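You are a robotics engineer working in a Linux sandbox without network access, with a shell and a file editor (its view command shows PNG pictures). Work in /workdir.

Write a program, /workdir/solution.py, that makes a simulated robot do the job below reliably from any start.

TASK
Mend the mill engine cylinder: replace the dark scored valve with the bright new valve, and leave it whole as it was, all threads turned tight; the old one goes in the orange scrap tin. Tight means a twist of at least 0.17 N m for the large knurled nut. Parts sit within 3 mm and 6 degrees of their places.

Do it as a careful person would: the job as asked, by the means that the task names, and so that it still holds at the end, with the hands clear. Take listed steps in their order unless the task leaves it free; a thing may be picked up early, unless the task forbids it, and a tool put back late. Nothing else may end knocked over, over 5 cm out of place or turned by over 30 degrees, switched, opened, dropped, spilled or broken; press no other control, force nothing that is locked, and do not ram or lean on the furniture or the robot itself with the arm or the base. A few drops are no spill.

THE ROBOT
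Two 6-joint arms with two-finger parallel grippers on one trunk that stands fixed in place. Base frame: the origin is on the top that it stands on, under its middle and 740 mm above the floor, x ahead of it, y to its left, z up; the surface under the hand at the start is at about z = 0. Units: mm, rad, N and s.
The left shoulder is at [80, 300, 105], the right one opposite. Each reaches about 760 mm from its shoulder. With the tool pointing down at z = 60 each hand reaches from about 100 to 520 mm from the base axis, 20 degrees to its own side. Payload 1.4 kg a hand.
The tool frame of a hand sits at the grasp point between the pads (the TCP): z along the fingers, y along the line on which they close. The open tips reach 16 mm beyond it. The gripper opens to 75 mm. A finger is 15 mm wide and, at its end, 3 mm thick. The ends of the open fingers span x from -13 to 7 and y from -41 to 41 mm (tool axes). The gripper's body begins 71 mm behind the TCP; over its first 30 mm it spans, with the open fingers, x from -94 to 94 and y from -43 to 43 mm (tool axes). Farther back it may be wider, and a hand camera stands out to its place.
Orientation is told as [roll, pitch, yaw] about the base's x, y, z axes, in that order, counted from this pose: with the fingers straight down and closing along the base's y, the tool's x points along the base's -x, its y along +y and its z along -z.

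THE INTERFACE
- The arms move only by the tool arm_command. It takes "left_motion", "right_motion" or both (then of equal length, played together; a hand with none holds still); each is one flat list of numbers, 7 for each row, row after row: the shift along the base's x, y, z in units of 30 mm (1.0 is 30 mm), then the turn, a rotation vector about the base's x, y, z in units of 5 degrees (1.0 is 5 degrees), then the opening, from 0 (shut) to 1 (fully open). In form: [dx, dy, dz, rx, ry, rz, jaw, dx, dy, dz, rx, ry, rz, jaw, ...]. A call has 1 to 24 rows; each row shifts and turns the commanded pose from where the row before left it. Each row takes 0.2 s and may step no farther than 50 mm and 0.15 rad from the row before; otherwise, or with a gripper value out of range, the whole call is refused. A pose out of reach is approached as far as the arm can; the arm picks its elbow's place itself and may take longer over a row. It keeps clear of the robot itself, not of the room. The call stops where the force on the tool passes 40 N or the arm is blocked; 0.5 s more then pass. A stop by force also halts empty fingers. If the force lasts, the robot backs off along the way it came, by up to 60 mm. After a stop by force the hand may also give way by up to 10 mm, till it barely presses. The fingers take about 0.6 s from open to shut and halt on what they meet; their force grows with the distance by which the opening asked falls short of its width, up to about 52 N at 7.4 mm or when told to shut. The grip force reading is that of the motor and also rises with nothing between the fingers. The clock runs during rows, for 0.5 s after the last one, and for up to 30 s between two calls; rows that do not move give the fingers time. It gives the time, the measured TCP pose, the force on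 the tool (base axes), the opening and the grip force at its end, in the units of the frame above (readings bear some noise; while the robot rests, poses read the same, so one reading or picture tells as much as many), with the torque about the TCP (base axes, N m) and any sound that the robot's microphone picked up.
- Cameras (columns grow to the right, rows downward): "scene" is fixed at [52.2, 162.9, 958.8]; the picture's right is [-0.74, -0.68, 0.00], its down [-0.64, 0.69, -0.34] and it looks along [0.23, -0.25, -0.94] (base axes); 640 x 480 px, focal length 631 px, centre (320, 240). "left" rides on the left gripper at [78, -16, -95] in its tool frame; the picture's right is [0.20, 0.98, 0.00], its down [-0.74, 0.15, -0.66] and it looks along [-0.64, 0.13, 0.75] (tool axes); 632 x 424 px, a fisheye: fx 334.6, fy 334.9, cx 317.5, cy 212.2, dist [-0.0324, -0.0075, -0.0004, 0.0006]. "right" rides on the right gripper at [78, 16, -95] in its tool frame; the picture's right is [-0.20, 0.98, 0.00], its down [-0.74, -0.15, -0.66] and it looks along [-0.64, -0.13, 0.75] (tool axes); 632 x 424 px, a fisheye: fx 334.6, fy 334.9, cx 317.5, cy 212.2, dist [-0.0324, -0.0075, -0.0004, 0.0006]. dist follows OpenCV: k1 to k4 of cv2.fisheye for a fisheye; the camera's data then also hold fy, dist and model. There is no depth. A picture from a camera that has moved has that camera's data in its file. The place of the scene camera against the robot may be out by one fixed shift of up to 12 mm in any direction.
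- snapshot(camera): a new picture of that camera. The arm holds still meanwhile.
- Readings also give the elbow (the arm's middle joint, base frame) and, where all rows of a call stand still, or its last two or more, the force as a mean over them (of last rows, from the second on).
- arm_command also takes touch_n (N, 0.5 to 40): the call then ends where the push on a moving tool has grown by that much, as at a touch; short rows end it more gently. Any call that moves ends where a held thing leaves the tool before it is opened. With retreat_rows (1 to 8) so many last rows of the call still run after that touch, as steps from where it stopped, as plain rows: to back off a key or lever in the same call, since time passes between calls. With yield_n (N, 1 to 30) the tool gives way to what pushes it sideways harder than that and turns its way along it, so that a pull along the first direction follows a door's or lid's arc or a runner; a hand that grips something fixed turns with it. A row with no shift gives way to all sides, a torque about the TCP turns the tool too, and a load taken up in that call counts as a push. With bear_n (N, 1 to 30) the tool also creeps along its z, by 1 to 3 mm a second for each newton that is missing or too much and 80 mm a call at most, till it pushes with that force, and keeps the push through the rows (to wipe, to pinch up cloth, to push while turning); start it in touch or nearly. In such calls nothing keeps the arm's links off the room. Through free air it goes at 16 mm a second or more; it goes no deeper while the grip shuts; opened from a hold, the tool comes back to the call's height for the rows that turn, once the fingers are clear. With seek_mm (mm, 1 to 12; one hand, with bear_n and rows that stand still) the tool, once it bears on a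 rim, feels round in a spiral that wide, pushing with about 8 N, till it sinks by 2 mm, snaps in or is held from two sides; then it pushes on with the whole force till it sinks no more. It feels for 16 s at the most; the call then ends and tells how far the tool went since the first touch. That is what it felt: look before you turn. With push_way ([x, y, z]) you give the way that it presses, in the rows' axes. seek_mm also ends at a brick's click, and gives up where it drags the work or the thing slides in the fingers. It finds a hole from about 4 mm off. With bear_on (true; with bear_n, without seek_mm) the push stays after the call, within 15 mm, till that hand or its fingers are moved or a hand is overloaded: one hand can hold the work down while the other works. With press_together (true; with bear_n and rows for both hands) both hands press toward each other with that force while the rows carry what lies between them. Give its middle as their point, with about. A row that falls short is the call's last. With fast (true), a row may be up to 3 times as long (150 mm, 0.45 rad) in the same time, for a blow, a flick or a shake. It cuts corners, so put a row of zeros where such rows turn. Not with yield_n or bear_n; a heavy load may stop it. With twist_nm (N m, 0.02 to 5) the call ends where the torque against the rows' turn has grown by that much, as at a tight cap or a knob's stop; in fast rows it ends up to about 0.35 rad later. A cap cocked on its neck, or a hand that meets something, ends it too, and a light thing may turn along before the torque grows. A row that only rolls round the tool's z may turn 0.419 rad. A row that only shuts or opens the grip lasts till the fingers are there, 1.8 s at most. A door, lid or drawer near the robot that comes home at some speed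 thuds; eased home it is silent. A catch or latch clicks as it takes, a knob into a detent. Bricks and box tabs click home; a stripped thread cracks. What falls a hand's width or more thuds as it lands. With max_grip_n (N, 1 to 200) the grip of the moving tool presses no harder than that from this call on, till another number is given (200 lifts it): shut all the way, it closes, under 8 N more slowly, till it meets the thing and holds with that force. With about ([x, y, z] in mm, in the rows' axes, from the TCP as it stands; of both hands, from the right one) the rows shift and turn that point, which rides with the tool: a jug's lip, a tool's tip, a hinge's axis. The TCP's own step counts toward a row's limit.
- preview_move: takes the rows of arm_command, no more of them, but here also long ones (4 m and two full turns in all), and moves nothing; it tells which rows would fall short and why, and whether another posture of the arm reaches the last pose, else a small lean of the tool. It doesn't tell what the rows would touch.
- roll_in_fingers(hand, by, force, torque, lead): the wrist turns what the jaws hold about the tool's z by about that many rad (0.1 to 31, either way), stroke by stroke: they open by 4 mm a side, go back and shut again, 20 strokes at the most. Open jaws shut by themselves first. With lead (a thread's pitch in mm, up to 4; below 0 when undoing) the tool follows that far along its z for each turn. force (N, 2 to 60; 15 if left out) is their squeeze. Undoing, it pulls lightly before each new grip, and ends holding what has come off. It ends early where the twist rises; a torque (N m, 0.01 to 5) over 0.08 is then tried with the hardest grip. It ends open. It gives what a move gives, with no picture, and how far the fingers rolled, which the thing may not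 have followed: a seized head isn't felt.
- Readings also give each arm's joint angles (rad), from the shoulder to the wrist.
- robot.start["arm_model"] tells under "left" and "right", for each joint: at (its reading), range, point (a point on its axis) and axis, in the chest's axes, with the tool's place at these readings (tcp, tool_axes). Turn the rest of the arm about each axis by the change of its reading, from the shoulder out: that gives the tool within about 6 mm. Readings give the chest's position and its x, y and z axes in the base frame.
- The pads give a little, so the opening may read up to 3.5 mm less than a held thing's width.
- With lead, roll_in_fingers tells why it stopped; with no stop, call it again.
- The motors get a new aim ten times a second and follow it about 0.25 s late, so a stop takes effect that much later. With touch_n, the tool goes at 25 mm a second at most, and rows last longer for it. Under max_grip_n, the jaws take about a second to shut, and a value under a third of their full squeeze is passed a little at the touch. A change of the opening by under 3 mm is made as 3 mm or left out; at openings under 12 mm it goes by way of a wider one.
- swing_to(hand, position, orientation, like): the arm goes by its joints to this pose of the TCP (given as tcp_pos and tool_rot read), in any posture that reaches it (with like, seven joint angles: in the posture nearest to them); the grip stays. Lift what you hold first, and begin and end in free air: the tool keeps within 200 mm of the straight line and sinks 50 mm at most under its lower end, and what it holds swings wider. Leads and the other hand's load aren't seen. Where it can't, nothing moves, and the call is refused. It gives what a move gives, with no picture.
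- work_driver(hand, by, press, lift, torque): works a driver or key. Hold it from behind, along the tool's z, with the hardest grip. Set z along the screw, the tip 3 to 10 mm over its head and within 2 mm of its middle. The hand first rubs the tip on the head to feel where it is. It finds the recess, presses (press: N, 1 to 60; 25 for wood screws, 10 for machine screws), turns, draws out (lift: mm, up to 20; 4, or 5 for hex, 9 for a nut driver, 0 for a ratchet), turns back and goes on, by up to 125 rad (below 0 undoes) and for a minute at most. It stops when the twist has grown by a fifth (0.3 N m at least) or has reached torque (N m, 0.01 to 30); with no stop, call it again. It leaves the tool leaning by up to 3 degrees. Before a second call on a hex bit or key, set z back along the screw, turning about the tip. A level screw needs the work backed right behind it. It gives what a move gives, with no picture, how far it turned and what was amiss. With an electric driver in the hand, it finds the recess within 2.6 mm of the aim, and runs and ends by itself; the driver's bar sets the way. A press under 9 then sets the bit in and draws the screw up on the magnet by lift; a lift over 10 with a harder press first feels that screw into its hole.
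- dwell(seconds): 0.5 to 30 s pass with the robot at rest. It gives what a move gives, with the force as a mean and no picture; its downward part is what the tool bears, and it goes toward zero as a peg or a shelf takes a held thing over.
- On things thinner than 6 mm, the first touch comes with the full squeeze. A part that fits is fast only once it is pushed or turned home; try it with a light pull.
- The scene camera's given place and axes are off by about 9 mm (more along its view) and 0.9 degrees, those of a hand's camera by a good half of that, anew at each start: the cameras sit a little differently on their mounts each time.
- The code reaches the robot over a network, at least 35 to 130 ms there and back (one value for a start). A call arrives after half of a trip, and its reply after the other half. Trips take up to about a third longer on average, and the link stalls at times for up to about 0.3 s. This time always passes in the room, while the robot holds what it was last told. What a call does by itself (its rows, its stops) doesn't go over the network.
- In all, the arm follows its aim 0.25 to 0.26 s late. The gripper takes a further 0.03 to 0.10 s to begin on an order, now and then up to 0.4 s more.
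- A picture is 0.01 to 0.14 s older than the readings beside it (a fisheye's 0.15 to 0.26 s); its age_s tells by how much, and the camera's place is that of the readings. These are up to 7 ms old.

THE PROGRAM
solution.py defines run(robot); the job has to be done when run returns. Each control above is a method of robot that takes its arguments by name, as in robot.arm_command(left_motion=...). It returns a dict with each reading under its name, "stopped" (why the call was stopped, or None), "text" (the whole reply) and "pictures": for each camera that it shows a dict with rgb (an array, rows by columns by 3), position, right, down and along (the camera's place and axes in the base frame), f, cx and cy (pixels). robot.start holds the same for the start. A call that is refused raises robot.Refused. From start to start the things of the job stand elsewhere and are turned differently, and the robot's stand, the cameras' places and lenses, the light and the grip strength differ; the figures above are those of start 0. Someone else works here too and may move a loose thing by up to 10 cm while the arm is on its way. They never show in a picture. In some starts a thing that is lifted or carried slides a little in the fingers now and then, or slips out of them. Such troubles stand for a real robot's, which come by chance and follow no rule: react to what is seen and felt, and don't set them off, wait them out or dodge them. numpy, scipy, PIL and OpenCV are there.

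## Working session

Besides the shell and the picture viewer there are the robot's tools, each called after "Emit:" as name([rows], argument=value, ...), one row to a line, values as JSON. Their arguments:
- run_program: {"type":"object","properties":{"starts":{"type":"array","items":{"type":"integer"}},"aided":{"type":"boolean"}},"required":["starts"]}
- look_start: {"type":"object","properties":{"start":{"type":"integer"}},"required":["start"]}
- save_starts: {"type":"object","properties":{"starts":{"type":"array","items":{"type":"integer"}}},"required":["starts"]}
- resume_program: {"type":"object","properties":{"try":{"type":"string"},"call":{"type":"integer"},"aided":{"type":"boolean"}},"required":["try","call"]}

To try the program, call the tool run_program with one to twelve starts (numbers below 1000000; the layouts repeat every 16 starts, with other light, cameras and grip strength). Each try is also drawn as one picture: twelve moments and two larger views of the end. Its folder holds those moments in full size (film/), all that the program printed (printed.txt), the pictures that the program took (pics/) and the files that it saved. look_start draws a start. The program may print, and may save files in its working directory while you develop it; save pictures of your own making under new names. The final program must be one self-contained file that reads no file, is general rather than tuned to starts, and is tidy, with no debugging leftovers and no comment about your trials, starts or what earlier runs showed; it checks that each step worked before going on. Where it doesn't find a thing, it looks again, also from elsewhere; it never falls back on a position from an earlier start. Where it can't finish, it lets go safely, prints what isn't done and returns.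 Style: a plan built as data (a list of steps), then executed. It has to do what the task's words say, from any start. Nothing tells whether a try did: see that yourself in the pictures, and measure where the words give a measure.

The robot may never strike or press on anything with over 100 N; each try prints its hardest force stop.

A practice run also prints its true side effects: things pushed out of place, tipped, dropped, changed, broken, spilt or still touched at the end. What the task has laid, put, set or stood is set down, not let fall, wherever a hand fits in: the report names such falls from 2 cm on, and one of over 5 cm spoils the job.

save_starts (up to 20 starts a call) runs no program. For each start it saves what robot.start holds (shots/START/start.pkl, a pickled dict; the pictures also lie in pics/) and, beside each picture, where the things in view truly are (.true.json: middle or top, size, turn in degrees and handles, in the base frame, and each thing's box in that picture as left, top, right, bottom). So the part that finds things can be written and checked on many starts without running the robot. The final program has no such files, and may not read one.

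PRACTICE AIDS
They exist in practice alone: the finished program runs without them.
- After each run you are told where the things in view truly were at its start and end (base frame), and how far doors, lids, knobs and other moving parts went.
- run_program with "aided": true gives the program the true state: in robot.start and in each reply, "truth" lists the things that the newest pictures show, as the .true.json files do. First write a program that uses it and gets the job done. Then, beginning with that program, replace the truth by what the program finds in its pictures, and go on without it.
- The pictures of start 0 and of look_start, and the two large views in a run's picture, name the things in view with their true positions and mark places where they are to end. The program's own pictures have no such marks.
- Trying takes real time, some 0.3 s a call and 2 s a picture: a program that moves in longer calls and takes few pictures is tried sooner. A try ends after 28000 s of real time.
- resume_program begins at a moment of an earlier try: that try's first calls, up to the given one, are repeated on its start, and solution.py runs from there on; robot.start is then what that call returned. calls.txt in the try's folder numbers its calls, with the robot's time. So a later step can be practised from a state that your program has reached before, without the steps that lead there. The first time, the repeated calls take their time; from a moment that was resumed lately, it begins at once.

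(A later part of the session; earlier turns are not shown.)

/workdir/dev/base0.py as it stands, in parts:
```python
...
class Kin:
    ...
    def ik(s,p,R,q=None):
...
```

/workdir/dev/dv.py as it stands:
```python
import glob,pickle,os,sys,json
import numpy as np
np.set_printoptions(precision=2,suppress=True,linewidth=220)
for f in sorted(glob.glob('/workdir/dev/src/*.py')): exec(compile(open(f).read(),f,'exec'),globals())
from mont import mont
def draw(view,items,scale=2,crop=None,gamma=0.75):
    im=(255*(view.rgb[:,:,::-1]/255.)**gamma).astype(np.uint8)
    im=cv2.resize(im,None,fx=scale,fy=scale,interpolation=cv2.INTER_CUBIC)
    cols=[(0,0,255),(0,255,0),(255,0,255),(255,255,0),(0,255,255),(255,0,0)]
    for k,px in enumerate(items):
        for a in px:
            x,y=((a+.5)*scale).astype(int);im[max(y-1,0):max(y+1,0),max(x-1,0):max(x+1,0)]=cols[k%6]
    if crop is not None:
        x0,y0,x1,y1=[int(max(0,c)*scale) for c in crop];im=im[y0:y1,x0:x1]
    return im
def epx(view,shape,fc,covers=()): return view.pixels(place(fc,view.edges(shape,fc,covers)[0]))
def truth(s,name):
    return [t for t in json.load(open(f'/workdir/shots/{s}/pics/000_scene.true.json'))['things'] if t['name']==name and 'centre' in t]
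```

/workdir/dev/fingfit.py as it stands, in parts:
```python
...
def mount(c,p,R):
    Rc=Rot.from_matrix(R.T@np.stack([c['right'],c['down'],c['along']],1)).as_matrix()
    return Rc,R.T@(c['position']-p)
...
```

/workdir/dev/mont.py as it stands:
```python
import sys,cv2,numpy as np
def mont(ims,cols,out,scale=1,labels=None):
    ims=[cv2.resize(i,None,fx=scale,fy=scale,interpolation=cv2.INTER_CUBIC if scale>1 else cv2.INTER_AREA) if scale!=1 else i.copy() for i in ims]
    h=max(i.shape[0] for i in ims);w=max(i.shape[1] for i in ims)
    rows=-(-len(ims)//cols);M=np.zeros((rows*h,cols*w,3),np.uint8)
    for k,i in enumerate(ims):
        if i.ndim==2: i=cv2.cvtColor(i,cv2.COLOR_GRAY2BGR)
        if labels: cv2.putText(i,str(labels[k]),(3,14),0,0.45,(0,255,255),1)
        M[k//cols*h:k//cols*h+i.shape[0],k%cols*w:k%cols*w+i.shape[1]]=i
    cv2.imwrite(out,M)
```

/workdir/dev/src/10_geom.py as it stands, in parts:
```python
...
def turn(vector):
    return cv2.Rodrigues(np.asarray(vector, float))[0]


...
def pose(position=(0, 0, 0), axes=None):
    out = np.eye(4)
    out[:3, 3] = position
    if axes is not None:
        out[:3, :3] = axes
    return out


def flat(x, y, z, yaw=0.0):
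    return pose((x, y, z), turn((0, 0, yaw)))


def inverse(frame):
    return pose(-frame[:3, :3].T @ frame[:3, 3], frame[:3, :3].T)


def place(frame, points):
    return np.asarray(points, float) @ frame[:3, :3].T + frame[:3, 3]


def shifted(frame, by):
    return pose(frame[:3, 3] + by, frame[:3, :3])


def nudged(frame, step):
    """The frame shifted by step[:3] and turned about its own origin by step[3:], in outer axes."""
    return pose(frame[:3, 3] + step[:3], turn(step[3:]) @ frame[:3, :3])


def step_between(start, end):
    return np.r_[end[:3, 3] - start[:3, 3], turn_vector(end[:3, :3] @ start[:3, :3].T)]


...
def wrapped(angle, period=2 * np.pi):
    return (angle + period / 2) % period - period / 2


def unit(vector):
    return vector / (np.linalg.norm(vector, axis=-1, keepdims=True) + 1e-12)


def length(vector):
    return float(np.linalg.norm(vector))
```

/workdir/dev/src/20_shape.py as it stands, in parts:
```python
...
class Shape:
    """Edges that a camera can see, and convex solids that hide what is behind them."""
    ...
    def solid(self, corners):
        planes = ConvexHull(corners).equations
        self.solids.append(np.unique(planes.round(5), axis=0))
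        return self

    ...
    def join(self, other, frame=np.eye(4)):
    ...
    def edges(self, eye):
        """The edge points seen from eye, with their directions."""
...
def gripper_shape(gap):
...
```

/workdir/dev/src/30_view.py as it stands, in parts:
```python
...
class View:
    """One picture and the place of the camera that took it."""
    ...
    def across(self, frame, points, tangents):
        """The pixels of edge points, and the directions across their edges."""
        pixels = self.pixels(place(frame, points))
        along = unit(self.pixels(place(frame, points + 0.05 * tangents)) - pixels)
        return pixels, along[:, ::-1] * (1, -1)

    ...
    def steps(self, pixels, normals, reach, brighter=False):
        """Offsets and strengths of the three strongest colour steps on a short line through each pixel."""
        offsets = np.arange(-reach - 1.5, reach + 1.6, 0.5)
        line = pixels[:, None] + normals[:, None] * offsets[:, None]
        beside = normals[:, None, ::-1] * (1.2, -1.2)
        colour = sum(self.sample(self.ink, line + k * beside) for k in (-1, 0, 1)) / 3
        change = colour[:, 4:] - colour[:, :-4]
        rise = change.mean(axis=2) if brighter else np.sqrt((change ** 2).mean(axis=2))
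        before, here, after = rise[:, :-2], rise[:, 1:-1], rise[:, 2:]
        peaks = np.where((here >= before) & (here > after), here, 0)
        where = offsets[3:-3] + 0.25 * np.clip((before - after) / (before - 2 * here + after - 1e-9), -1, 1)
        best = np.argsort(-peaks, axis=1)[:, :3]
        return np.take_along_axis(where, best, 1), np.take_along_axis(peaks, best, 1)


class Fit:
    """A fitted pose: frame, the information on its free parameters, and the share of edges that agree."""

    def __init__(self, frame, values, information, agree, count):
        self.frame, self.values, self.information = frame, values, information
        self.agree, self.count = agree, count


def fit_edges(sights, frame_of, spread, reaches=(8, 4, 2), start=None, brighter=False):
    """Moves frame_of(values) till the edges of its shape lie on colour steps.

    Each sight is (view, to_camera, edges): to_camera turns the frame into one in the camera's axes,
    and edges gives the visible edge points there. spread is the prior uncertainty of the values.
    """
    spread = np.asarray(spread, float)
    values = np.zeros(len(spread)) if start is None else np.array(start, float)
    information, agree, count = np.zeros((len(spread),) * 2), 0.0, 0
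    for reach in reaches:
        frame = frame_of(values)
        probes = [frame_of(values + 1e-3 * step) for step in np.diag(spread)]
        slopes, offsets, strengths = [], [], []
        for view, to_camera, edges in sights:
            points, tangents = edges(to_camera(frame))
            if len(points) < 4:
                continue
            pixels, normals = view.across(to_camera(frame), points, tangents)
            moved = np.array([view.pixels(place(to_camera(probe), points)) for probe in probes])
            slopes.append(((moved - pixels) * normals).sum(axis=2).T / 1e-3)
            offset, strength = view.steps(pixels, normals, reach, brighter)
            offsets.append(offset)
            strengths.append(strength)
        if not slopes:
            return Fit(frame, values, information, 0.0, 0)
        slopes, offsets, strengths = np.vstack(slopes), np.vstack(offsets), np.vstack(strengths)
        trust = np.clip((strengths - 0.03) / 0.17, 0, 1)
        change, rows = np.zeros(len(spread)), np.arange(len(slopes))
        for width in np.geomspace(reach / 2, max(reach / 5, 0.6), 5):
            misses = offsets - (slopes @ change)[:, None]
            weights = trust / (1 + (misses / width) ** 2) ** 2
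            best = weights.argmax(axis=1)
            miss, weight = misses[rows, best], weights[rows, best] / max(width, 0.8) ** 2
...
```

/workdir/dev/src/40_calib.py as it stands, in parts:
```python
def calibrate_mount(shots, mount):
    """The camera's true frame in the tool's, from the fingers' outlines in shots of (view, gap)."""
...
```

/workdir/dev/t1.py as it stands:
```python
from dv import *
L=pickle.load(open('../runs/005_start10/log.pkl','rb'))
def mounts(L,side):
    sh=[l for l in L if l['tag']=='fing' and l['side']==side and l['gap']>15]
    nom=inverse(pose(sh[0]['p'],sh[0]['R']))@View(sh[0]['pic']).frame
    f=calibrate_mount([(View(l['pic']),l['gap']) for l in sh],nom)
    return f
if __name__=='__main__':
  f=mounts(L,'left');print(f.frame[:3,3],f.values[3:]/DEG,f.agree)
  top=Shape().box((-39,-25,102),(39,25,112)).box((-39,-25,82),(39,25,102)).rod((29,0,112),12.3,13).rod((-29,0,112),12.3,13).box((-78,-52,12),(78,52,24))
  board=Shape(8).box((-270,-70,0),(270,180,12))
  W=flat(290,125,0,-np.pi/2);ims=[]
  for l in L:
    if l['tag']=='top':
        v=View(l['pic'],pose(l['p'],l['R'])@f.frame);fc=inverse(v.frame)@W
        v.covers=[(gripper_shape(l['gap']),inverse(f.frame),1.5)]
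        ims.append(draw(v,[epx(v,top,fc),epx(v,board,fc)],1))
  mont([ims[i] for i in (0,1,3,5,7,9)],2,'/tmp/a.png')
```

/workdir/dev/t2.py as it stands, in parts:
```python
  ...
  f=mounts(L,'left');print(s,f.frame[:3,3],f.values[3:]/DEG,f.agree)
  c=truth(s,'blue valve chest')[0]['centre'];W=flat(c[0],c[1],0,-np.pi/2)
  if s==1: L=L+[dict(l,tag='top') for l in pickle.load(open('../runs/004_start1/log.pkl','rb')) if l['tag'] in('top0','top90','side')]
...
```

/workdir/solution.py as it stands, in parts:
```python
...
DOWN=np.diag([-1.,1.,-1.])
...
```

```bash
cd /workdir/dev; cat > t3.py <<'EOF'
from dv import *
from t1 import mounts
from base0 import Kin
top=Shape().box((-39,-25,102),(39,25,112)).box((-39,-25,82),(39,25,102)).rod((29,0,112),12.3,13).rod((-29,0,112),12.3,13).box((-78,-52,12),(78,52,24))
top.solid(list(itertools.product((-39,39),(-25,25),(24,82)))).join(Shape(8).box((-270,-70,0),(270,180,12)))
d=sorted(glob.glob('../runs/*'))[-1];s=int(d.split('start')[1])
L=pickle.load(open(d+'/log.pkl','rb'));D=pickle.load(open(d+'/D.pkl','rb'))
k=Kin(pickle.load(open(f'../shots/{s}/start.pkl','rb')),'left')
f=mounts(L,'left');c=truth(s,'blue valve chest')[0]['centre'];W=flat(c[0],c[1],0,-np.pi/2)
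it=iter([l for l in L if l['tag']!='fing'])
np.set_printoptions(precision=1)
for tag,qc,qr,F,Tq in D:
    e=''
    if tag!='plain':
        l=next(it);T=pose(l['p'],l['R']);v=View(l['pic'],T@f.frame);v.covers=[(gripper_shape(l['gap']),inverse(f.frame),1.5)]
        fit=fit_edges([(v,lambda t:inverse(t@f.frame)@W,lambda fc:v.edges(top,fc))],lambda x:nudged(T,x),[6]*3+[3*DEG]*3,(20,12,8,4,2,2))
        qt=k.ik(fit.frame[:3,3],fit.frame[:3,:3],l['q'])[0]-k.ik(l['p'],l['R'],l['q'])[0]
        e=f'{(qt*1e3).round(0)} {fit.values[:3]}'
    print(tag,'%3.0f'%(qc[0]*1e3),((qr-qc)*1e3).round(0),e)
EOF
python3 t3.py
```

```text
ramp   0 [ -8. -14.  17.  -8.  -5. -13.] [-15.   0.  -1.  20.  -6.  34.] [-2.   6.1  0.8]
ramp   4 [ -6. -11.   9.  -9.  -4. -15.] [-16.   1.  -3.  21.  -6.  32.] [-1.8  6.2  0.9]
ramp   8 [ -6. -10.   5.  -8.  -5. -13.] [-18.  -1.  -0.  16.  -9.  32.] [-1.5  5.9  0.6]
ramp  12 [ -8.  -4.  -2.  -3.  -7. -10.] [-14.  -3.   4.  13.  -4.  33.] [-1.7  5.7  0.4]
ramp  16 [ -6.  -4.  -6.  -2.  -8. -13.] [-16.  -2.   2.  13.  -5.  32.] [-1.1  5.7  0.7]
ramp  20 [-8. -6. -9. -2. -5. -9.] [-15.  -3.  -0.  11.  -4.  34.] [-0.5  5.   1.3]
ramp  24 [ -6. -10.  -4.  -6.  -6.  -8.] [-15.  -1.  -0.  15.  -4.  32.] [-1.   5.5  0.9]
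ramp  20 [-2. -7.  1. -3. -0. -6.] [-15.   1.  -1.  16.  -5.  33.] [-1.3  5.5  0.7]
ramp  16 [-1. -2.  3.  2.  1. -2.] [-12.  -0.   0.  15.  -3.  33.] [-1.7  5.2  0.6]
ramp  12 [1. 3. 1. 5. 5. 2.] [-10.  -0.   0.  16.  -4.  33.] [-2.4  4.8  0.6]
ramp   8 [ 6.  6.  2.  8. 10.  7.] [-11.  -0.   1.  16.  -4.  33.] [-2.3  4.9  0.5]
ramp   4 [ 5.  9.  3.  9.  9. 10.] [-9.  1.  3. 16. -3. 33.] [-2.9  4.9 -0.2]
ramp   0 [ 6. 13.  1. 10.  5.  8.] [-9.  1.  1. 19.  1. 38.] [-2.9  5.7  0.4]
ramp  -4 [ 6. 16.  5.  5.  7. 12.] [-9. -0.  3. 16. -2. 34.] [-3.   5.1 -0.1]
ramp  -8 [ 4. 15.  8.  5.  8.  4.] [-9.  2. -1. 21. -3. 35.] [-3.2  5.3  0.3]
ramp -12 [ 3. 15.  6.  8.  9.  7.] [-10.   1.  -0.  20.  -4.  34.] [-3.2  5.3  0.4]
ramp -16 [ 5. 13.  7.  7.  6.  5.] [  7.  27. -26.  29.   5.  47.] [-3.1 -0.9 -1.3]
ramp -20 [ 6. 16.  1. 11.  7.  8.] [  1.  12. -10.  22.   0.  43.] [-3.8  1.8 -0.6]
ramp -24 [ 6. 18.  3. 12.  7. 11.] [  1.  14. -14.  23.   0.  43.] [-3.4  1.4 -0.5]
ramp -20 [ 4. 11.  1.  3.  4.  6.] [-11.  -0.  -0.  21.  -5.  33.] [-3.1  5.9  0.4]
ramp -16 [-0.  7. -3.  1.  1.  3.] [-12.   0.  -1.  21.  -6.  32.] [-2.9  5.6  0.5]
ramp -12 [ -1.   6. -10.   1.  -1.   0.] [ -5.  11. -12.  21.  -2.  42.] [-2.5  2.4 -0.2]
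ramp  -8 [-4.  2. -6. -1. -5. -4.] [  1.  22. -24.  24.   1.  48.] [-2.1 -0.4 -0.5]
ramp  -4 [-5. -5. -1. -8. -5. -9.] [ -4.  14. -16.  22.  -1.  44.] [-2.1  1.8  0. ]
ramp   0 [ -2.  -8.  -4. -10.  -5.  -9.] [ -5.  14. -15.  21.  -2.  42.] [-1.9  2.  -0.2]
ramp   4 [ -3. -11.  -3. -12.  -5.  -8.] [-15.  -1.   2.  13.  -5.  35.] [-1.5  5.4  0.1]
ramp   8 [ -4.  -6.  -8.  -5.  -7. -11.] [-15.  -2.   2.  15.  -5.  33.] [-1.7  5.9  0.6]
ramp  12 [ -2. -10.  -8. -10.  -5.  -7.] [-18.  -1.   1.  14.  -8.  32.] [-0.9  5.9  0.6]
ramp  16 [ -5.  -7. -10.  -6.  -9. -12.] [-14.  -1.   2.  15.  -5.  32.] [-1.6  5.6  0.5]
ramp  20 [ -4.  -7. -10.  -8.  -6.  -5.] [-17.   1.  -2.  16.  -5.  32.] [-0.8  5.7  0.8]
ramp  24 [-4. -3. -9. -2. -8. -9.] [-16.   0.  -0.  13.  -4.  31.] [-0.7  5.4  0.6]
plain   5 [ 5. 23.  3.  9.  3. -3.] 
dith   5 [ 2. 12.  2.  2.  1. -3.] [ 2.  1. 11.  1.  3. 48.] [-3.7  1.5 -2.6]
plain   4 [  2.  -7. -15.  -2.   1.  10.] 
dith   4 [ 2. -1. -6.  3.  3.  5.] [-11.  -0.   0.  18.  -5.  35.] [-2.7  5.2  0.6]
plain  14 [-4. 15. -9.  7. -1. -7.] 
dith  14 [ 1.  9. -3.  4.  3. -1.] [-5.  3.  4.  8. -1. 38.] [-2.5  3.  -1.5]
plain  -8 [ 7. -6.  9.  3.  8. -5.] 
dith  -8 [ 2. -3.  4. -0.  2. -1.] [-9. -2.  2. 18. -5. 33.] [-3.4  5.1  0.4]
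plain   5 [ -6.  -1. -11.  -6.   1.  -2.] 
dith   5 [ 1. -1.  2. -2.  0.  3.] [-13.   0.  -0.  17.  -4.  32.] [-2.   5.4  0.7]
plain   8 [-1. -1. 12.  5.  4.  9.] 
dith   8 [ 2.  4. -4.  3. -1.  2.] [ 2.  2.  6.  4.  3. 44.] [-3.5  1.3 -1.8]
plain  -1 [  8. -12.  -5.   2.  -1.   1.] 
dith  -1 [ 3. -0. -1. -1.  1.  3.] [-11.   0.  -1.  17.  -4.  34.] [-2.1  5.1  0.7]
plain   4 [ 2. 10. 11. -7.  8. -4.] 
dith   4 [ 3.  2. -0.  0.  3.  1.] [-12.  -0.   1.  16.  -4.  33.] [-2.1  5.4  0.4]
plain -17 [  8. -12.  -9.   6.  -7.  13.] 
dith -17 [ 1.  4. -3.  2.  0.  4.] [-13.   0.  -2.  20.  -5.  32.] [-2.4  5.5  0.9]
plain  -7 [ 1. 15.  9. -5. 11.  5.] 
dith  -7 [ 6.  2. -1.  2.  1.  3.] [-12.  -1.   1.  17.  -4.  33.] [-2.4  5.4  0.7]
plain  -4 [ 1.  1. -0. 10. -1. -4.] 
dith  -4 [ 4.  4. -4.  2.  0.  2.] [-1. -1. 10.  3.  1. 42.] [-3.4  2.4 -2. ]
plain -12 [  7. -17.   1.  -2.  -8.  -5.] 
dith -12 [ 4.  5.  1.  1. -0.  0.] [-12.  -0.   0.  18.  -5.  31.] [-2.3  5.4  0.6]
plain  -2 [-2.  5. -6. -3. -1. -2.] 
dith  -2 [ 3.  4. -0.  0.  1.  5.] [-12.  -1.   1.  15.  -5.  31.] [-2.2  5.1  0.5]
plain  18 [-7. 15. -6. -2.  3.  6.] 
dith  18 [ 4.  7. -1.  0.  3.  6.] [-13.  -2.   4.  14.  -5.  32.] [-2.   5.4 -0. ]
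plain  -3 [ 7. -5.  4. -4.  2.  6.] 
dith  -3 [ 2.  5. -5.  4. -0.  2.] [-12.  -1.   1.  15.  -3.  33.] [-2.   5.2  0.7]
```

```bash
cd /workdir/dev; python3 - <<'EOF'
s=open('src/30_view.py').read()
a=s.index('class Fit:')
s=s[:a]+'''class Fit:
    """A fitted pose: frame, the information on its free parameters, and the share of edges that agree."""

    def __init__(self, frame, values, information, agree, count):
        self.frame, self.values, self.information = frame, values, information
        self.agree, self.count = agree, count


def best_change(slopes, offsets, trust, at, reach, tries):
    """The change of the parameters that lays most edge points on a colour step, sought from several starts."""
    size = len(at)
    changes = np.random.default_rng(0).normal(size=(tries, size))
    travel = np.sqrt(((changes @ slopes.T) ** 2).mean(axis=1))
    changes *= (np.minimum(1.5, 0.6 * reach / (travel + 1e-9)) * np.sqrt(np.linspace(0, 1, tries)))[:, None]
    for width in np.geomspace(max(reach / 3, 1.0), 0.7, 8 if tries > 1 else 4):
        misses = offsets - (changes @ slopes.T)[..., None]
        weights = trust / (1 + (misses / width) ** 2) ** 2
        nearest = weights.argmax(axis=2)[..., None]
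        miss = np.take_along_axis(misses, nearest, 2)[..., 0]
        weight = np.take_along_axis(weights, nearest, 2)[..., 0] / width ** 2
        information = (slopes.T * weight[:, None]) @ slopes
        pull = (weight * miss) @ slopes - (at + changes)
        changes += np.linalg.solve(information + np.eye(size), pull[..., None])[..., 0]
    support = (trust * np.exp(-((offsets - (changes @ slopes.T)[..., None]) / 1.2) ** 2)).max(axis=2).sum(axis=1)
    best = np.argmax(support - 0.5 * ((at + changes) ** 2).sum(axis=1))
    return changes[best], information[best], support[best] / len(slopes)


def fit_edges(sights, frame_of, spread, reaches=(8, 4, 2), start=None, brighter=False):
    """Moves frame_of(values) till the edges of its shape lie on colour steps.

    Each sight is (view, to_camera, edges): to_camera turns the frame into one in the camera's axes,
    and edges gives the visible edge points there. spread is the prior uncertainty of the values.
    """
    spread = np.asarray(spread, float)
    values = np.zeros(len(spread)) if start is None else np.array(start, float)
    information, agree, count = np.zeros((len(spread),) * 2), 0.0, 0
    for reach in reaches:
        frame = frame_of(values)
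        probes = [frame_of(values + 1e-3 * step) for step in np.diag(spread)]
        slopes, offsets, strengths = [], [], []
        for view, to_camera, edges in sights:
            points, tangents = edges(to_camera(frame))
            if len(points) < 4:
                continue
            pixels, normals = view.across(to_camera(frame), points, tangents)
            moved = view.pixels(np.array([place(to_camera(probe), points) for probe in probes]))
            slopes.append(((moved - pixels) * normals).sum(axis=2).T / 1e-3)
            offset, strength = view.steps(pixels, normals, reach, brighter)
            offsets.append(offset)
            strengths.append(strength)
        if not slopes:
            return Fit(frame, values, information, 0.0, 0)
        trust = np.clip((np.vstack(strengths) - 0.03) / 0.17, 0, 1)
        change, information, agree = best_change(np.vstack(slopes), np.vstack(offsets), trust, values / spread,
                                                 reach, 1 if reach < 4 else int(4 * reach))
        values, count = values + change * spread, len(trust)
    return Fit(frame_of(values), values, information / np.outer(spread, spread), float(agree), count)
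'''
s=s.replace("best = np.argsort(-peaks, axis=1)[:, :3]","best = np.argsort(-peaks, axis=1)[:, :2 + int(reach) // 4]").replace("the three strongest","the strongest")
open('src/30_view.py','w').write(s)
EOF
time python3 t3.py | awk -F'[' 'NF>3{print $4}' | tr '\n' ' '
cat > src/50_arm.py <<'EOF'


# ---------------------------------------------------------------- arms


class Trouble(Exception):
    """A step did not work out."""


class Arm:
    """One arm. Its poses are true ones: the motors' readings corrected by what the pictures have shown."""

    JOINTS = [0, 1, 3, 4, 5, 6]
    FRICTION = np.array([5, 10, 7, 7, 6, 8]) * 1e-3

    def __init__(self, robot, side):
        self.robot, self.side = robot, side
        model, chest = robot.start["arm_model"][side], np.array(robot.start["chest position"]).round()
        self.home = np.array(model["at"])[self.JOINTS]
        self.limits = np.array(model["range"])[self.JOINTS]
        self.pivots = np.array(model["point"])[self.JOINTS] + chest
        self.axes = unit(np.array(model["axis"])[self.JOINTS])
        self.home_pose = pose(model["tcp"] + chest, Rotation.from_matrix(np.transpose(model["tool_axes"])).as_matrix())
        self.base = self.pivots[0, :2]
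        self.offsets, self.sag, self.jaw = np.zeros(6), np.zeros(6), 1.0
        self.take(robot.start, lost_aim=True)
        self.mount = inverse(self.forward(self.joints)) @ View(robot.start["pictures"][side]).frame

    def forward(self, joints, with_jacobian=False):
        frame, pivots, axes = np.eye(4), [], []
        for pivot, axis, angle in zip(self.pivots, self.axes, joints - self.home):
            pivots.append(place(frame, pivot))
            axes.append(frame[:3, :3] @ axis)
            link = turn(axis * angle)
            frame = frame @ pose(pivot - link @ pivot, link)
        frame = frame @ self.home_pose
        if not with_jacobian:
            return frame
        return frame, np.vstack([np.cross(axes, frame[:3, 3] - np.array(pivots)).T, np.transpose(axes)])

    def solve(self, goal, seed=None):
        """The joint angles for a pose, or None."""
        if seed is None:
            seed = self.home.copy()
            bearing = np.arctan2(*(goal[:2, 3] - self.base)[::-1])
            seed[0] = bearing * np.sign(self.axes[0, 2])
            seed[5] = wrapped(np.arctan2(-goal[0, 1], goal[1, 1]) - bearing) * np.sign(self.axes[5, 2])
        joints, scale = np.array(seed, float), np.array([1, 1, 1, 200, 200, 200])
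        for _ in range(25):
            frame, jacobian = self.forward(joints, True)
            miss, jacobian = step_between(frame, goal) * scale, jacobian * scale[:, None]
            if length(miss) < 0.005:
                return joints
            change = np.linalg.solve(jacobian.T @ jacobian + 4 * np.eye(6), jacobian.T @ miss)
            joints += change * min(1, 0.4 / np.abs(change).max())
        return None

    def slack(self, goal):
        """How far the joints stay from their ends at a pose; below zero it is out of reach."""
        joints = self.solve(goal)
        if joints is None:
            return -1.0
        joints = joints - self.offsets
        return float(np.minimum(joints - self.limits[:, 0], self.limits[:, 1] - joints).min())

    def take(self, reply, lost_aim=False):
        """Takes in the readings of a reply."""
        def reading(name):
            return np.array(reply[f"{self.side}_{name}"], float)
        read = pose(reading("tcp_pos"), Rotation.from_euler("xyz", reading("tool_rot")).as_matrix() @ DOWN)
        rounded = reading("joint angles")[self.JOINTS]
        joints = self.solve(read, rounded)
        self.joints = rounded if joints is None else joints
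        self.gap, self.grip_force = float(reading("finger_gap")), float(reading("gripper_force"))
        self.force, self.torque, self.reply = reading("ft_force"), reading("torque"), reply
        if lost_aim:
            self.aim = self.joints + self.sag

    @property
    def tool(self):
        return self.forward(self.joints + self.offsets)

    def play(self, path, **options):
        """Sends the aim along a list of joint angles. Tells whether the call ran to its end."""
        for first in range(0, len(path), 24):
            rows, frame = [], self.forward(self.aim)
            for joints in path[first:first + 24]:
                self.aim = np.clip(joints, self.limits[:, 0] + 0.004, self.limits[:, 1] - 0.004)
                step = step_between(frame, self.forward(self.aim))
                rows += [*(step[:3] / 30), *(step[3:] / (5 * DEG)), self.jaw]
                frame = self.forward(self.aim)
            reply = self.robot.arm_command(**{f"{self.side}_motion": [float(x) for x in rows]}, **options)
            cut_short = bool(reply["stopped"]) or "out of reach" in reply["text"]
            self.take(reply, lost_aim=cut_short or "bear_n" in options or "yield_n" in options)
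            if cut_short:
                return False
        return True

    def follow(self, path, **options):
        """Moves along a list of true joint angles, leading each joint by its friction."""
        aims, before, lead = [], self.joints, self.aim - self.joints - self.sag
        for joints in path:
            joints = joints - self.offsets
            change = joints - before
            lead = np.where(np.abs(change) > 1.5e-3, self.FRICTION * np.sign(change), lead)
            lead = np.clip(lead, -self.FRICTION, self.FRICTION)
            aims.append(joints + lead + self.sag)
            before = joints
        return self.play(aims, **options)

    def joints_for(self, goal, seed=None):
        joints = self.solve(goal, seed)
        if joints is None:
            raise Trouble(f"the {self.side} hand cannot reach {goal[:3, 3].round()}")
        return joints

    def slide(self, goal, pace=12.0, **options):
        """A straight move, at pace mm a row."""
        start, path = self.tool, [self.joints + self.offsets]
        step = step_between(start, goal)
        count = int(max(1, np.ceil(length(step[:3]) / pace), np.ceil(length(step[3:]) / 0.1)))
        for k in range(1, count + 1):
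            path.append(self.joints_for(nudged(start, step * k / count), path[-1]))
        return self.follow(path[1:], **options)

    def swing(self, goal, pace=0.07):
        """A move by the joints."""
        start, end = self.joints + self.offsets, self.joints_for(goal)
        count = int(max(1, np.ceil(np.abs(end - start).max() / pace)))
        return self.follow([start + (end - start) * k / count for k in range(1, count + 1)])

    def settle(self, goal, within=0.7, tries=6):
        """Works the joints up to a pose close by, against their friction and the load."""
        wanted = self.joints_for(goal, self.joints) - self.offsets
        for _ in range(tries):
            miss = step_between(self.tool, goal)
            if length(miss[:3]) < within and length(miss[3:]) < within * DEG:
                break
            error = wanted - self.joints
            way = np.sign(error)
            aim = way * np.maximum(way * (self.aim + 0.8 * error), way * (wanted + self.sag) + 0.6 * self.FRICTION)
            aim = np.where(np.abs(error) > 1e-3, aim, self.aim)
            self.play([self.aim + np.clip(aim - self.aim, -0.03, 0.03)])
            lag = self.aim - self.joints
            self.sag = np.clip(self.sag, lag - 1.4 * self.FRICTION, lag + 1.4 * self.FRICTION)
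        return length(step_between(self.tool, goal)[:3])

    def set_jaw(self, gap, **options):
        self.jaw = float(np.clip(gap / 75, 0, 1))
        self.play([self.aim], **options)

    def snap(self):
        """A picture of the hand's camera, taken at rest."""
        picture = self.robot.snapshot(camera=self.side)["pictures"][self.side]
        view = View(picture, self.tool @ self.mount)
        view.covers = [(gripper_shape(self.gap), inverse(self.mount), 1.5)]
        return view


def hand_pose(position, yaw, pitch=0.0):
    """The fingers down at position and turned by yaw; pitch lifts the camera's side."""
    return pose(position, turn((0, 0, yaw)) @ turn((0, pitch, 0)) @ DOWN)
EOF
cat > dbg.py <<'EOF'


import pickle, time
np.set_printoptions(precision=2,suppress=True,linewidth=220)
LOG=[];_out=open('log.txt','w')
def say(*a): print(*a,file=_out,flush=True)
def dump(): pickle.dump(LOG,open('log.pkl','wb'))
class Spy:
    def __init__(s,robot): s.r=robot;s.start=robot.start;s.Refused=robot.Refused;s.n=0;s.truth=robot.start.get('truth');s.t=0
    def __getattr__(s,name):
        def call(**kw):
            r=getattr(s.r,name)(**kw);s.n+=1;s.t=r.get('time_s',s.t)
            if name=='snapshot': s.truth=r.get('truth');s.pic=r['pictures'][kw['camera']]
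            extra=[l for l in r['text'].split('\n') if not l.startswith(('left_','right_','chest','time_s','taken')) and 'joints allow' not in l]
            if extra or r['stopped']: say('   #%d'%s.n,name,r['stopped'],extra)
            return r
        return call
_snap=Arm.snap
def snap(self):
    v=_snap(self)
    LOG.append(dict(n=self.robot.n,side=self.side,pic=self.robot.pic,tool=self.tool,mount=self.mount.copy(),gap=self.gap,joints=self.joints.copy(),offsets=self.offsets.copy(),truth=self.robot.truth))
    return v
Arm.snap=snap
def tr(robot,*names):
    return [(t['name'].split()[-1],t['centre'],t.get('yaw'),t.get('tilt')) for t in (robot.truth or []) if 'centre' in t and any(n in t['name'] for n in names)]
def show(A,tag):
    T=A.tool;say('#%d t=%.0f'%(A.robot.n,A.robot.t),tag,'p',T[:3,3],'z',T[:2,2]/DEG,'yaw %.1f'%(np.arctan2(-T[0,1],T[1,1])/DEG),'F',A.force,'T',A.torque,'gap',A.gap,A.grip_force)
EOF
cat > e4.py <<'EOF'
def body(nuts=(1,1),plate=True,chest=True):
    top=Shape().box((-78,-52,12),(78,52,24))
    top.solid(list(itertools.product((-39,39),(-25,25),(24,82)))).join(Shape(8).box((-270,-70,0),(270,180,12)))
    if plate: top.box((-39,-25,102),(39,25,112))
    if chest: top.box((-39,-25,82),(39,25,102))
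    for k,x in zip(nuts,(-29,29)):
        if k: top.rod((x,0,112),12.3,13)
    return top
def look(A,W,shape,wide=False):
    v=A.snap();q=A.joints+A.offsets
    fit=fit_edges([(v,lambda t:inverse(t@A.mount)@W,lambda fc:v.edges(shape,fc))],lambda x:A.forward(q+x),[0.03 if wide else 0.006]*6,(30,12,4,2) if wide else (8,4,2))
    b=A.tool;A.offsets=A.offsets+fit.values
    say('   look #%d'%A.robot.n,'%.2f'%fit.agree,fit.count,step_between(b,A.tool)[:3],(A.offsets*1e3).round(0))
    return v
def calib(A):
    y=300 if A.side=='left' else -300
    A.swing(hand_pose((300,y,150),0));A.swing(hand_pose((230,y,100),0,25*DEG));sh=[]
    for g in (75,45,22):
        A.set_jaw(g);A.play([A.aim]);sh.append((A.snap(),A.gap))
    f=calibrate_mount(sh,A.mount);A.mount=f.frame;say('mount',f.values,f.agree)
def run(robot):
  robot=Spy(robot)
  try:
    c=[t for t in robot.start['truth'] if t['name']=='blue valve chest'][0]['centre'];W=flat(c[0],c[1],0,-np.pi/2)
    A=Arm(robot,'left');calib(A);A.set_jaw(45)
    nut=place(W,(-29,0,0));yaw=np.arctan2(*(nut[:2]-A.base)[::-1])
    A.swing(hand_pose(nut+(-20,90,160),yaw));A.swing(hand_pose(nut+(0,0,152),yaw));look(A,W,body(),True)
    for z in (146,130.5):
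        g=hand_pose(nut+(0,0,z),yaw);A.slide(g,5);A.settle(g);look(A,W,body());A.settle(g);show(A,'at')
    for i in range(4):
        r=robot.roll_in_fingers(hand='left',by=-6.28 if i==0 else -20,force=30,lead=-1.5,torque=0.6);A.take(r,True);show(A,'rolled');look(A,W,body((0,1)));say(tr(robot,'nut','cyl'))
        if A.gap<27: break
  finally: dump()
EOF
cat > mk.sh <<'EOF'
#!/bin/bash
cd /workdir/dev; cat src/*.py dbg.py "$@" > ../solution.py
EOF
chmod +x mk.sh; ./mk.sh e4.py
cat > lg.sh <<'EOF'
#!/bin/bash
cd /workdir; d=$(ls -d runs/* | tail -1); echo $d; cat $d/log.txt | cut -c1-${1:-400}
EOF
chmod +x lg.sh
```

```text
-2.   6.1  0.7] -1.8  6.2  0.9] -1.5  5.9  0.6] -1.7  5.7  0.3] -1.1  5.7  0.7] -0.5  5.   1.3] -1.   5.5  0.9] -1.3  5.5  0.7] -1.7  5.2  0.7] -2.4  4.9  0.6] -2.3  5.   0.5] -2.9  4.9 -0.2] -2.9  5.7  0.4] -3.   5.1 -0.1] -3.2  5.3  0.3] -3.2  5.3  0.4] -3.1  5.8 -0.2] -3.7  5.7  0.2] -3.3  5.5  0.2] -3.1  5.9  0.4] -2.9  5.6  0.5] -2.4  6.5  0.5] -2.   6.3  0.5] -2.   6.   0.8] -1.8  6.1  0.6] -1.4  6.3  0.8] -1.7  5.9  0.6] -0.9  5.9  0.6] -1.6  5.6  0.5] -0.8  5.7  0.8] -0.7  5.4  0.6] -2.7  5.8  0.3] -2.7  5.2  0.6] -2.2  5.9 -0.2] -3.4  5.1  0.4] -2.   5.4  0.8] -2.5  5.6  0.3] -2.1  5.1  0.7] -2.1  5.4  0.4] -2.4  5.5  0.8] -2.4  5.4  0.7] -2.6  5.7  0.2] -2.3  5.4  0.6] -2.2  5.1  0.5] -2.   5.4 -0. ] -2.   5.2  0.7] 
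real	0m4.438s
user	0m4.227s
sys	0m0.277s
```

Emit:
run_program(starts=[2], aided=true)

```text
start 2: the program ran to its end; ended at 297 s after 35 calls; force stops 0; side effects: none; picture: runs/007_start2/film.png
truly, at the start (base frame, mm): bright new valve middle [234.0, -60.0, 21.0], turned -56.0 degrees; blue valve chest middle [290.0, 75.0, 92.0], turned -90.0 degrees; bright chest plate middle [290.0, 75.0, 107.0], turned -90.0 degrees; large knurled nut middle [290.0, 104.0, 118.0], turned -90.0 degrees; large knurled nut middle [290.0, 46.0, 118.0], turned -90.0 degrees; orange scrap tin top [365.0, -125.0, 16.0], turned -90.0 degrees; orange scrap tin middle [365.0, -125.0, 23.0], turned -90.0 degrees; valve repair board middle [345.0, 75.0, 6.0], turned -90.0 degrees; blue mill cylinder middle [290.0, 75.0, 68.0], turned -90.0 degrees; yellow duster middle [329.0, 556.0, 13.0], its own corners [[216.0, 480.0, 1.0], [433.0, 486.0, 1.0], [429.0, 641.0, 1.0], [228.0, 640.0, 1.0]], 40% lying open; valve leaflet middle [609.0, 77.0, 133.0], turned -90.0 degrees
truly, at the end (base frame, mm): bright new valve middle [234.0, -60.0, 21.0], turned -56.0 degrees; blue valve chest middle [290.0, 75.0, 92.0], turned -90.0 degrees; bright chest plate middle [290.0, 75.0, 107.0], turned -90.0 degrees; large knurled nut middle [290.0, 104.0, 124.0], turned -160.0 degrees; large knurled nut middle [290.0, 46.0, 118.0], turned -90.0 degrees; orange scrap tin top [365.0, -125.0, 16.0], turned -90.0 degrees; blue mill cylinder middle [290.0, 75.0, 68.0], turned -90.0 degrees; valve repair board middle [345.0, 75.0, 6.0], turned -90.0 degrees; orange scrap tin middle [365.0, -125.0, 23.0], turned -90.0 degrees; valve leaflet middle [609.0, 77.0,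 133.0], turned -90.0 degrees
```

```bash
/workdir/dev/lg.sh
```

```text
runs/007_start2
mount [ 2.23  3.79 -1.76  0.    0.   -0.01] 0.891374178990998
   look #15 0.61 673 [-1.52  4.43  0.56] [-13.  -8.  10.   7.   1.  34.]
   look #17 0.60 653 [0.41 0.47 0.3 ] [-15.  -6.   7.  10.   0.  35.]
#17 t=14 at p [289.95 104.53 146.44] z [-0.15  0.12] yaw -40.5 F [ 0.2 -0.6  0. ] T [ 0.    0.04 -0.02] gap 44.9 0.1
   look #23 0.61 597 [-0.73 -0.84 -0.51] [-11.  -4.   7.  10.   1.  34.]
#27 t=22 at p [289.81 103.69 130.71] z [-0.08  0.1 ] yaw -40.3 F [-1.4  0.9 -0.6] T [-0.03 -0.01 -0.05] gap 44.9 0.0
   #28 roll_in_fingers None ['fingers rolled: -6.283', 'strokes: 4']
#28 t=68 rolled p [291.67 104.75 130.15] z [1.38 1.18] yaw -44.5 F [ 0.1 -0.2  0.2] T [ 0.04 -0.01  0.  ] gap 57.7 0.1
   look #29 0.62 583 [ 0.09  0.49 -0.18] [-12.  -6.  10.   8.   2.  34.]
[('nut', [290.0, 104.0, 119.0], -101.0, 0), ('nut', [290.0, 46.0, 118.0], -90.0, 0), ('cylinder', [290.0, 75.0, 68.0], -90.0, 0)]
   #30 roll_in_fingers None ['fingers rolled: -11.345', 'strokes: 5']
#30 t=131 rolled p [288.98 103.31 129.21] z [0.51 1.95] yaw 61.8 F [-0.1  0.2 -0.4] T [-0.03 -0.02  0.01] gap 57.7 0.0
   look #31 0.61 393 [-0.09 -1.1   2.09] [ -7.   4. -10.  26.   4.  34.]
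[('nut', [290.0, 104.0, 121.0], -177.0, 0), ('nut', [290.0, 46.0, 118.0], -90.0, 0), ('cylinder', [290.0, 75.0, 68.0], -90.0, 0)]
   #32 roll_in_fingers None ['fingers rolled: -6.51', 'strokes: 4']
#32 t=216 rolled p [286.96 106.17 132.19] z [-0.14  2.44] yaw 57.0 F [-0.2 -0.3  0.8] T [ 0.02  0.02 -0.04] gap 74.9 0.0
   look #33 0.56 378 [-0.36  0.27 -0.4 ] [-7.  1. -5. 22.  5. 33.]
[('nut', [290.0, 104.0, 122.0], -165.0, 0), ('nut', [290.0, 46.0, 118.0], -90.0, 0), ('cylinder', [290.0, 75.0, 68.0], -90.0, 0)]
   #34 roll_in_fingers None ['fingers rolled: -12.566', 'strokes: 5']
#34 t=297 rolled p [289.16 104.21 131.98] z [-0.16  3.58] yaw 52.4 F [0.3 0.5 0.5] T [0.03 0.01 0.  ] gap 58.1 0.1
   look #35 0.58 391 [ 0.41  0.06 -0.66] [-6. -3.  0. 16.  8. 36.]
[('nut', [290.0, 104.0, 124.0], -160.0, 0), ('nut', [290.0, 46.0, 118.0], -90.0, 0), ('cylinder', [290.0, 75.0, 68.0], -90.0, 0)]
```

```bash
cd /workdir/dev; stat -c '%y %n' ../solution.py ../runs/007_start2/calls.txt; cat > lv.py <<'EOF'
from dv import *
def last(k=-1): return sorted(glob.glob('/workdir/runs/*'))[k]
def load(d): return pickle.load(open((d if '/' in d else '/workdir/runs/'+d)+'/log.pkl','rb'))
def mkview(l):
    v=View(l['pic'],l['tool']@l['mount']) if l['side']!='scene' else View(l['pic'])
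    if l['side']!='scene': v.covers=[(gripper_shape(l['gap']),inverse(l['mount']),1.5)]
    return v
if __name__=='__main__':
    L=load(last() if sys.argv[1]=='-' else sys.argv[1]);ns=[int(x) for x in sys.argv[2].split(',')]
    sc=float(sys.argv[3]) if len(sys.argv)>3 else 1
    crop=[int(x) for x in sys.argv[4].split(',')] if len(sys.argv)>4 else (0,0,640,480)
    S=[min(L,key=lambda l:abs(l['n']-n)) for n in ns]
    ims=[draw(mkview(l),[],sc,crop) for l in S]
    mont(ims,max(1,min(len(ims),1450//ims[0].shape[1])),'/tmp/a.png',1,[l['n'] for l in S])
EOF
python3 lv.py - 23,29,31,35 2 150,40,480,280
```

```text
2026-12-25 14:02:51.255695963 +0000 ../solution.py
1970-01-01 00:00:00.000000000 +0000 ../runs/007_start2/calls.txt
```

View /tmp/a.png

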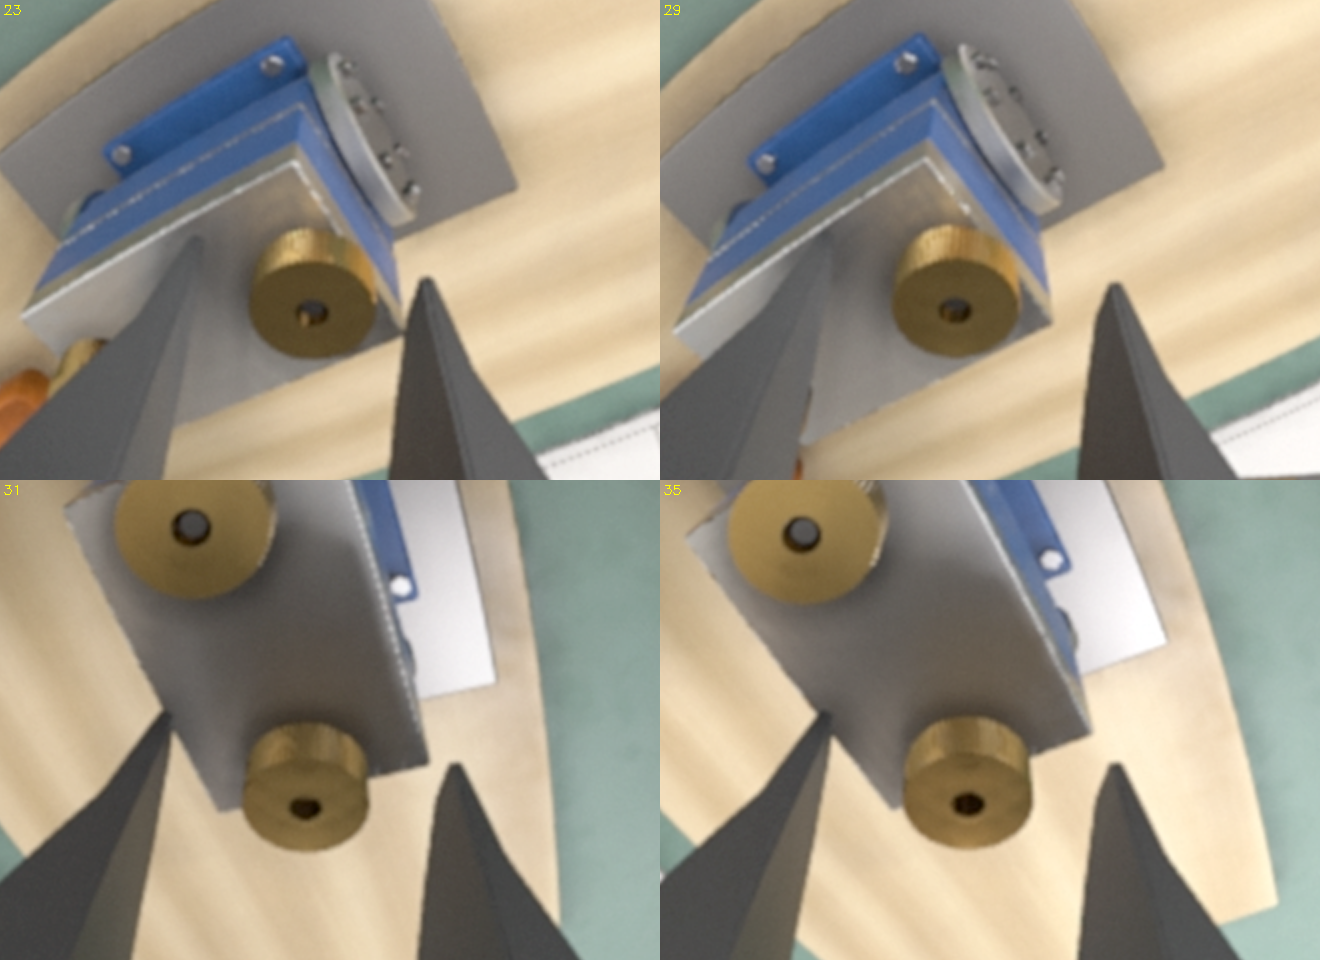

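```bash
cd /workdir/dev
python3 - <<'EOF'
s=open('dbg.py').read()
s=s.replace("if name=='snapshot': s.truth=r.get('truth');s.pic=","s.truth=r.get('truth')\n            if name=='snapshot': s.pic=")
open('dbg.py','w').write(s)
s=open('e4.py').read()
open('ecommon.py','w').write(s[:s.index('def run(')])
EOF
cat > e5.py <<'EOF'
def arc(A,c,y0,y1,z0,z1,step=0.4):
    n=int(np.ceil(abs(y1-y0)/step));P=[];q=None
    for k in range(1,n+1):
        q=A.joints_for(hand_pose((c[0],c[1],z0+(z1-z0)*k/n),y0+(y1-y0)*k/n),q);P.append(q)
    return P
def run(robot):
  robot=Spy(robot)
  try:
    c=[t for t in robot.start['truth'] if t['name']=='blue valve chest'][0]['centre'];W=flat(c[0],c[1],0,-np.pi/2)
    A=Arm(robot,'left');calib(A);A.set_jaw(42)
    nut=place(W,(-29,0,0));yaw=np.arctan2(*(nut[:2]-A.base)[::-1])
    A.swing(hand_pose(nut+(-20,90,160),yaw));A.swing(hand_pose(nut+(0,0,152),yaw));look(A,W,body(),True)
    z=130.5;y0=yaw-1.9;y1=yaw+1.9
    g=hand_pose(nut+(0,0,z),yaw);A.slide(g,8);A.settle(g);look(A,W,body());A.settle(g);show(A,'at')
    A.follow(arc(A,nut,yaw,y0,z,z),fast=True);show(A,'back')
    for i in range(24):
        A.set_jaw(0);show(A,'shut')
        if i==0:
            for k in range(6): A.follow(arc(A,nut,y0+k*.04,y0+k*.04+.04,z,z));show(A,'break')
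        A.follow(arc(A,nut,y0+(.24 if i==0 else 0),y1,z,z+0.6),fast=True);show(A,'turned');say(tr(robot,'nut')[:1])
        if i>7:
            z1=A.tool[2,3];aim=A.aim.copy();A.play([A.solve(shifted(A.forward(aim),(0,0,9)),aim)]);show(A,'pull')
            if A.tool[2,3]-z1>4: say('off');break
            A.play([aim])
        A.set_jaw(42);z+=0.3
        A.follow(arc(A,nut,y1,y0,z,z),fast=True);show(A,'back')
    A.snap();A.slide(shifted(A.tool,(0,0,12)));A.snap();show(A,'up');say(tr(robot,'nut','cyl'))
  finally: dump()
EOF
./mk.sh ecommon.py e5.py
```

```text
(no output)
```

Emit:
run_program(starts=[2,1], aided=true)

```text
start 2: the program ran to its end; ended at 99 s after 76 calls; force stops 0; side effects: lv nut0 is still touched; picture: runs/008_start2/film.png
truly, at the start (base frame, mm): bright new valve middle [234.0, -60.0, 21.0], turned -56.0 degrees; blue valve chest middle [290.0, 75.0, 92.0], turned -90.0 degrees; bright chest plate middle [290.0, 75.0, 107.0], turned -90.0 degrees; large knurled nut middle [290.0, 104.0, 118.0], turned -90.0 degrees; large knurled nut middle [290.0, 46.0, 118.0], turned -90.0 degrees; orange scrap tin top [365.0, -125.0, 16.0], turned -90.0 degrees; orange scrap tin middle [365.0, -125.0, 23.0], turned -90.0 degrees; valve repair board middle [345.0, 75.0, 6.0], turned -90.0 degrees; blue mill cylinder middle [290.0, 75.0, 68.0], turned -90.0 degrees; yellow duster middle [329.0, 556.0, 13.0], its own corners [[216.0, 480.0, 1.0], [433.0, 486.0, 1.0], [429.0, 641.0, 1.0], [228.0, 640.0, 1.0]], 40% lying open; valve leaflet middle [609.0, 77.0, 133.0], turned -90.0 degrees
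truly, at the end (base frame, mm): bright new valve middle [234.0, -60.0, 21.0], turned -56.0 degrees; blue valve chest middle [290.0, 75.0, 92.0], turned -90.0 degrees; bright chest plate middle [290.0, 75.0, 107.0], turned -90.0 degrees; large knurled nut middle [290.0, 104.0, 140.0], turned -80.0 degrees; large knurled nut middle [290.0, 46.0, 118.0], turned -90.0 degrees; orange scrap tin top [365.0, -125.0, 16.0], turned -90.0 degrees; blue mill cylinder middle [290.0, 75.0, 68.0], turned -90.0 degrees; valve repair board middle [345.0, 75.0, 6.0], turned -90.0 degrees; orange scrap tin middle [365.0, -125.0, 23.0], turned -90.0 degrees; valve leaflet middle [609.0, 77.0, 133.0], turned -90.0 degrees

start 1: the program crashed; ended at 10 s after 13 calls; force stops 0; side effects: none; picture: runs/008_start1/film.png
truly, at the start (base frame, mm): bright new valve middle [191.0, -72.0, 21.0], turned -36.0 degrees; blue valve chest middle [240.0, 125.0, 92.0], turned -90.0 degrees; bright chest plate middle [240.0, 125.0, 107.0], turned -90.0 degrees; large knurled nut middle [240.0, 154.0, 118.0], turned -90.0 degrees; large knurled nut middle [240.0, 96.0, 118.0], turned -90.0 degrees; orange scrap tin top [315.0, -75.0, 16.0], turned -90.0 degrees; valve repair board middle [295.0, 125.0, 6.0], turned -90.0 degrees; valve leaflet middle [556.0, 118.0, 133.0], turned -88.0 degrees; blue mill cylinder middle [240.0, 125.0, 68.0], turned -90.0 degrees; orange scrap tin middle [315.0, -75.0, 23.0], turned -90.0 degrees; yellow duster middle [279.0, 606.0, 13.0], its own corners [[166.0, 530.0, 1.0], [383.0, 536.0, 1.0], [379.0, 691.0, 1.0], [178.0, 690.0, 1.0]], 40% lying open
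truly, at the end (base frame, mm): bright new valve middle [191.0, -72.0, 21.0], turned -36.0 degrees; blue valve chest middle [240.0, 125.0, 92.0], turned -90.0 degrees; bright chest plate middle [240.0, 125.0, 107.0], turned -90.0 degrees; large knurled nut middle [240.0, 154.0, 118.0], turned -90.0 degrees; large knurled nut middle [240.0, 96.0, 118.0], turned -90.0 degrees; orange scrap tin top [315.0, -75.0, 16.0], turned -90.0 degrees; blue mill cylinder middle [240.0, 125.0, 68.0], turned -90.0 degrees; valve repair board middle [295.0, 125.0, 6.0], turned -90.0 degrees; orange scrap tin middle [315.0, -75.0, 23.0], turned -90.0 degrees; yellow duster middle [279.0, 606.0, 13.0], its own corners [[166.0, 530.0, 1.0], [383.0, 536.0, 1.0], [379.0, 691.0, 1.0], [178.0, 690.0, 1.0]], 40% lying open; valve leaflet middle [556.0, 118.0, 133.0], turned -88.0 degrees
Traceback (most recent call last):
  File "solution.py", line 588, in run
    A.swing(hand_pose(nut+(-20,90,160),yaw));A.swing(hand_pose(nut+(0,0,152),yaw));look(A,W,body(),True)
    ~~~~~~~^^^^^^^^^^^^^^^^^^^^^^^^^^^^^^^^^
  File "solution.py", line 496, in swing
    return self.follow([start + (end - start) * k / count for k in range(1, count + 1)])
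           ~~~~~~~~~~~^^^^^^^^^^^^^^^^^^^^^^^^^^^^^^^^^^^^^^^^^^^^^^^^^^^^^^^^^^^^^^^^^^
  File "solution.py", line 475, in follow
    return self.play(aims, **options)
           ~~~~~~~~~^^^^^^^^^^^^^^^^^
  File "solution.py", line 458, in play
    reply = self.robot.arm_command(**{f"{self.side}_motion": [float(x) for x in rows]}, **options)
  File "solution.py", line 540, in call
    r=getattr(s.r,name)(**kw);s.n+=1;s.t=r.get('time_s',s.t)
Refused: row 1 steps farther than a row can; nothing moved
```

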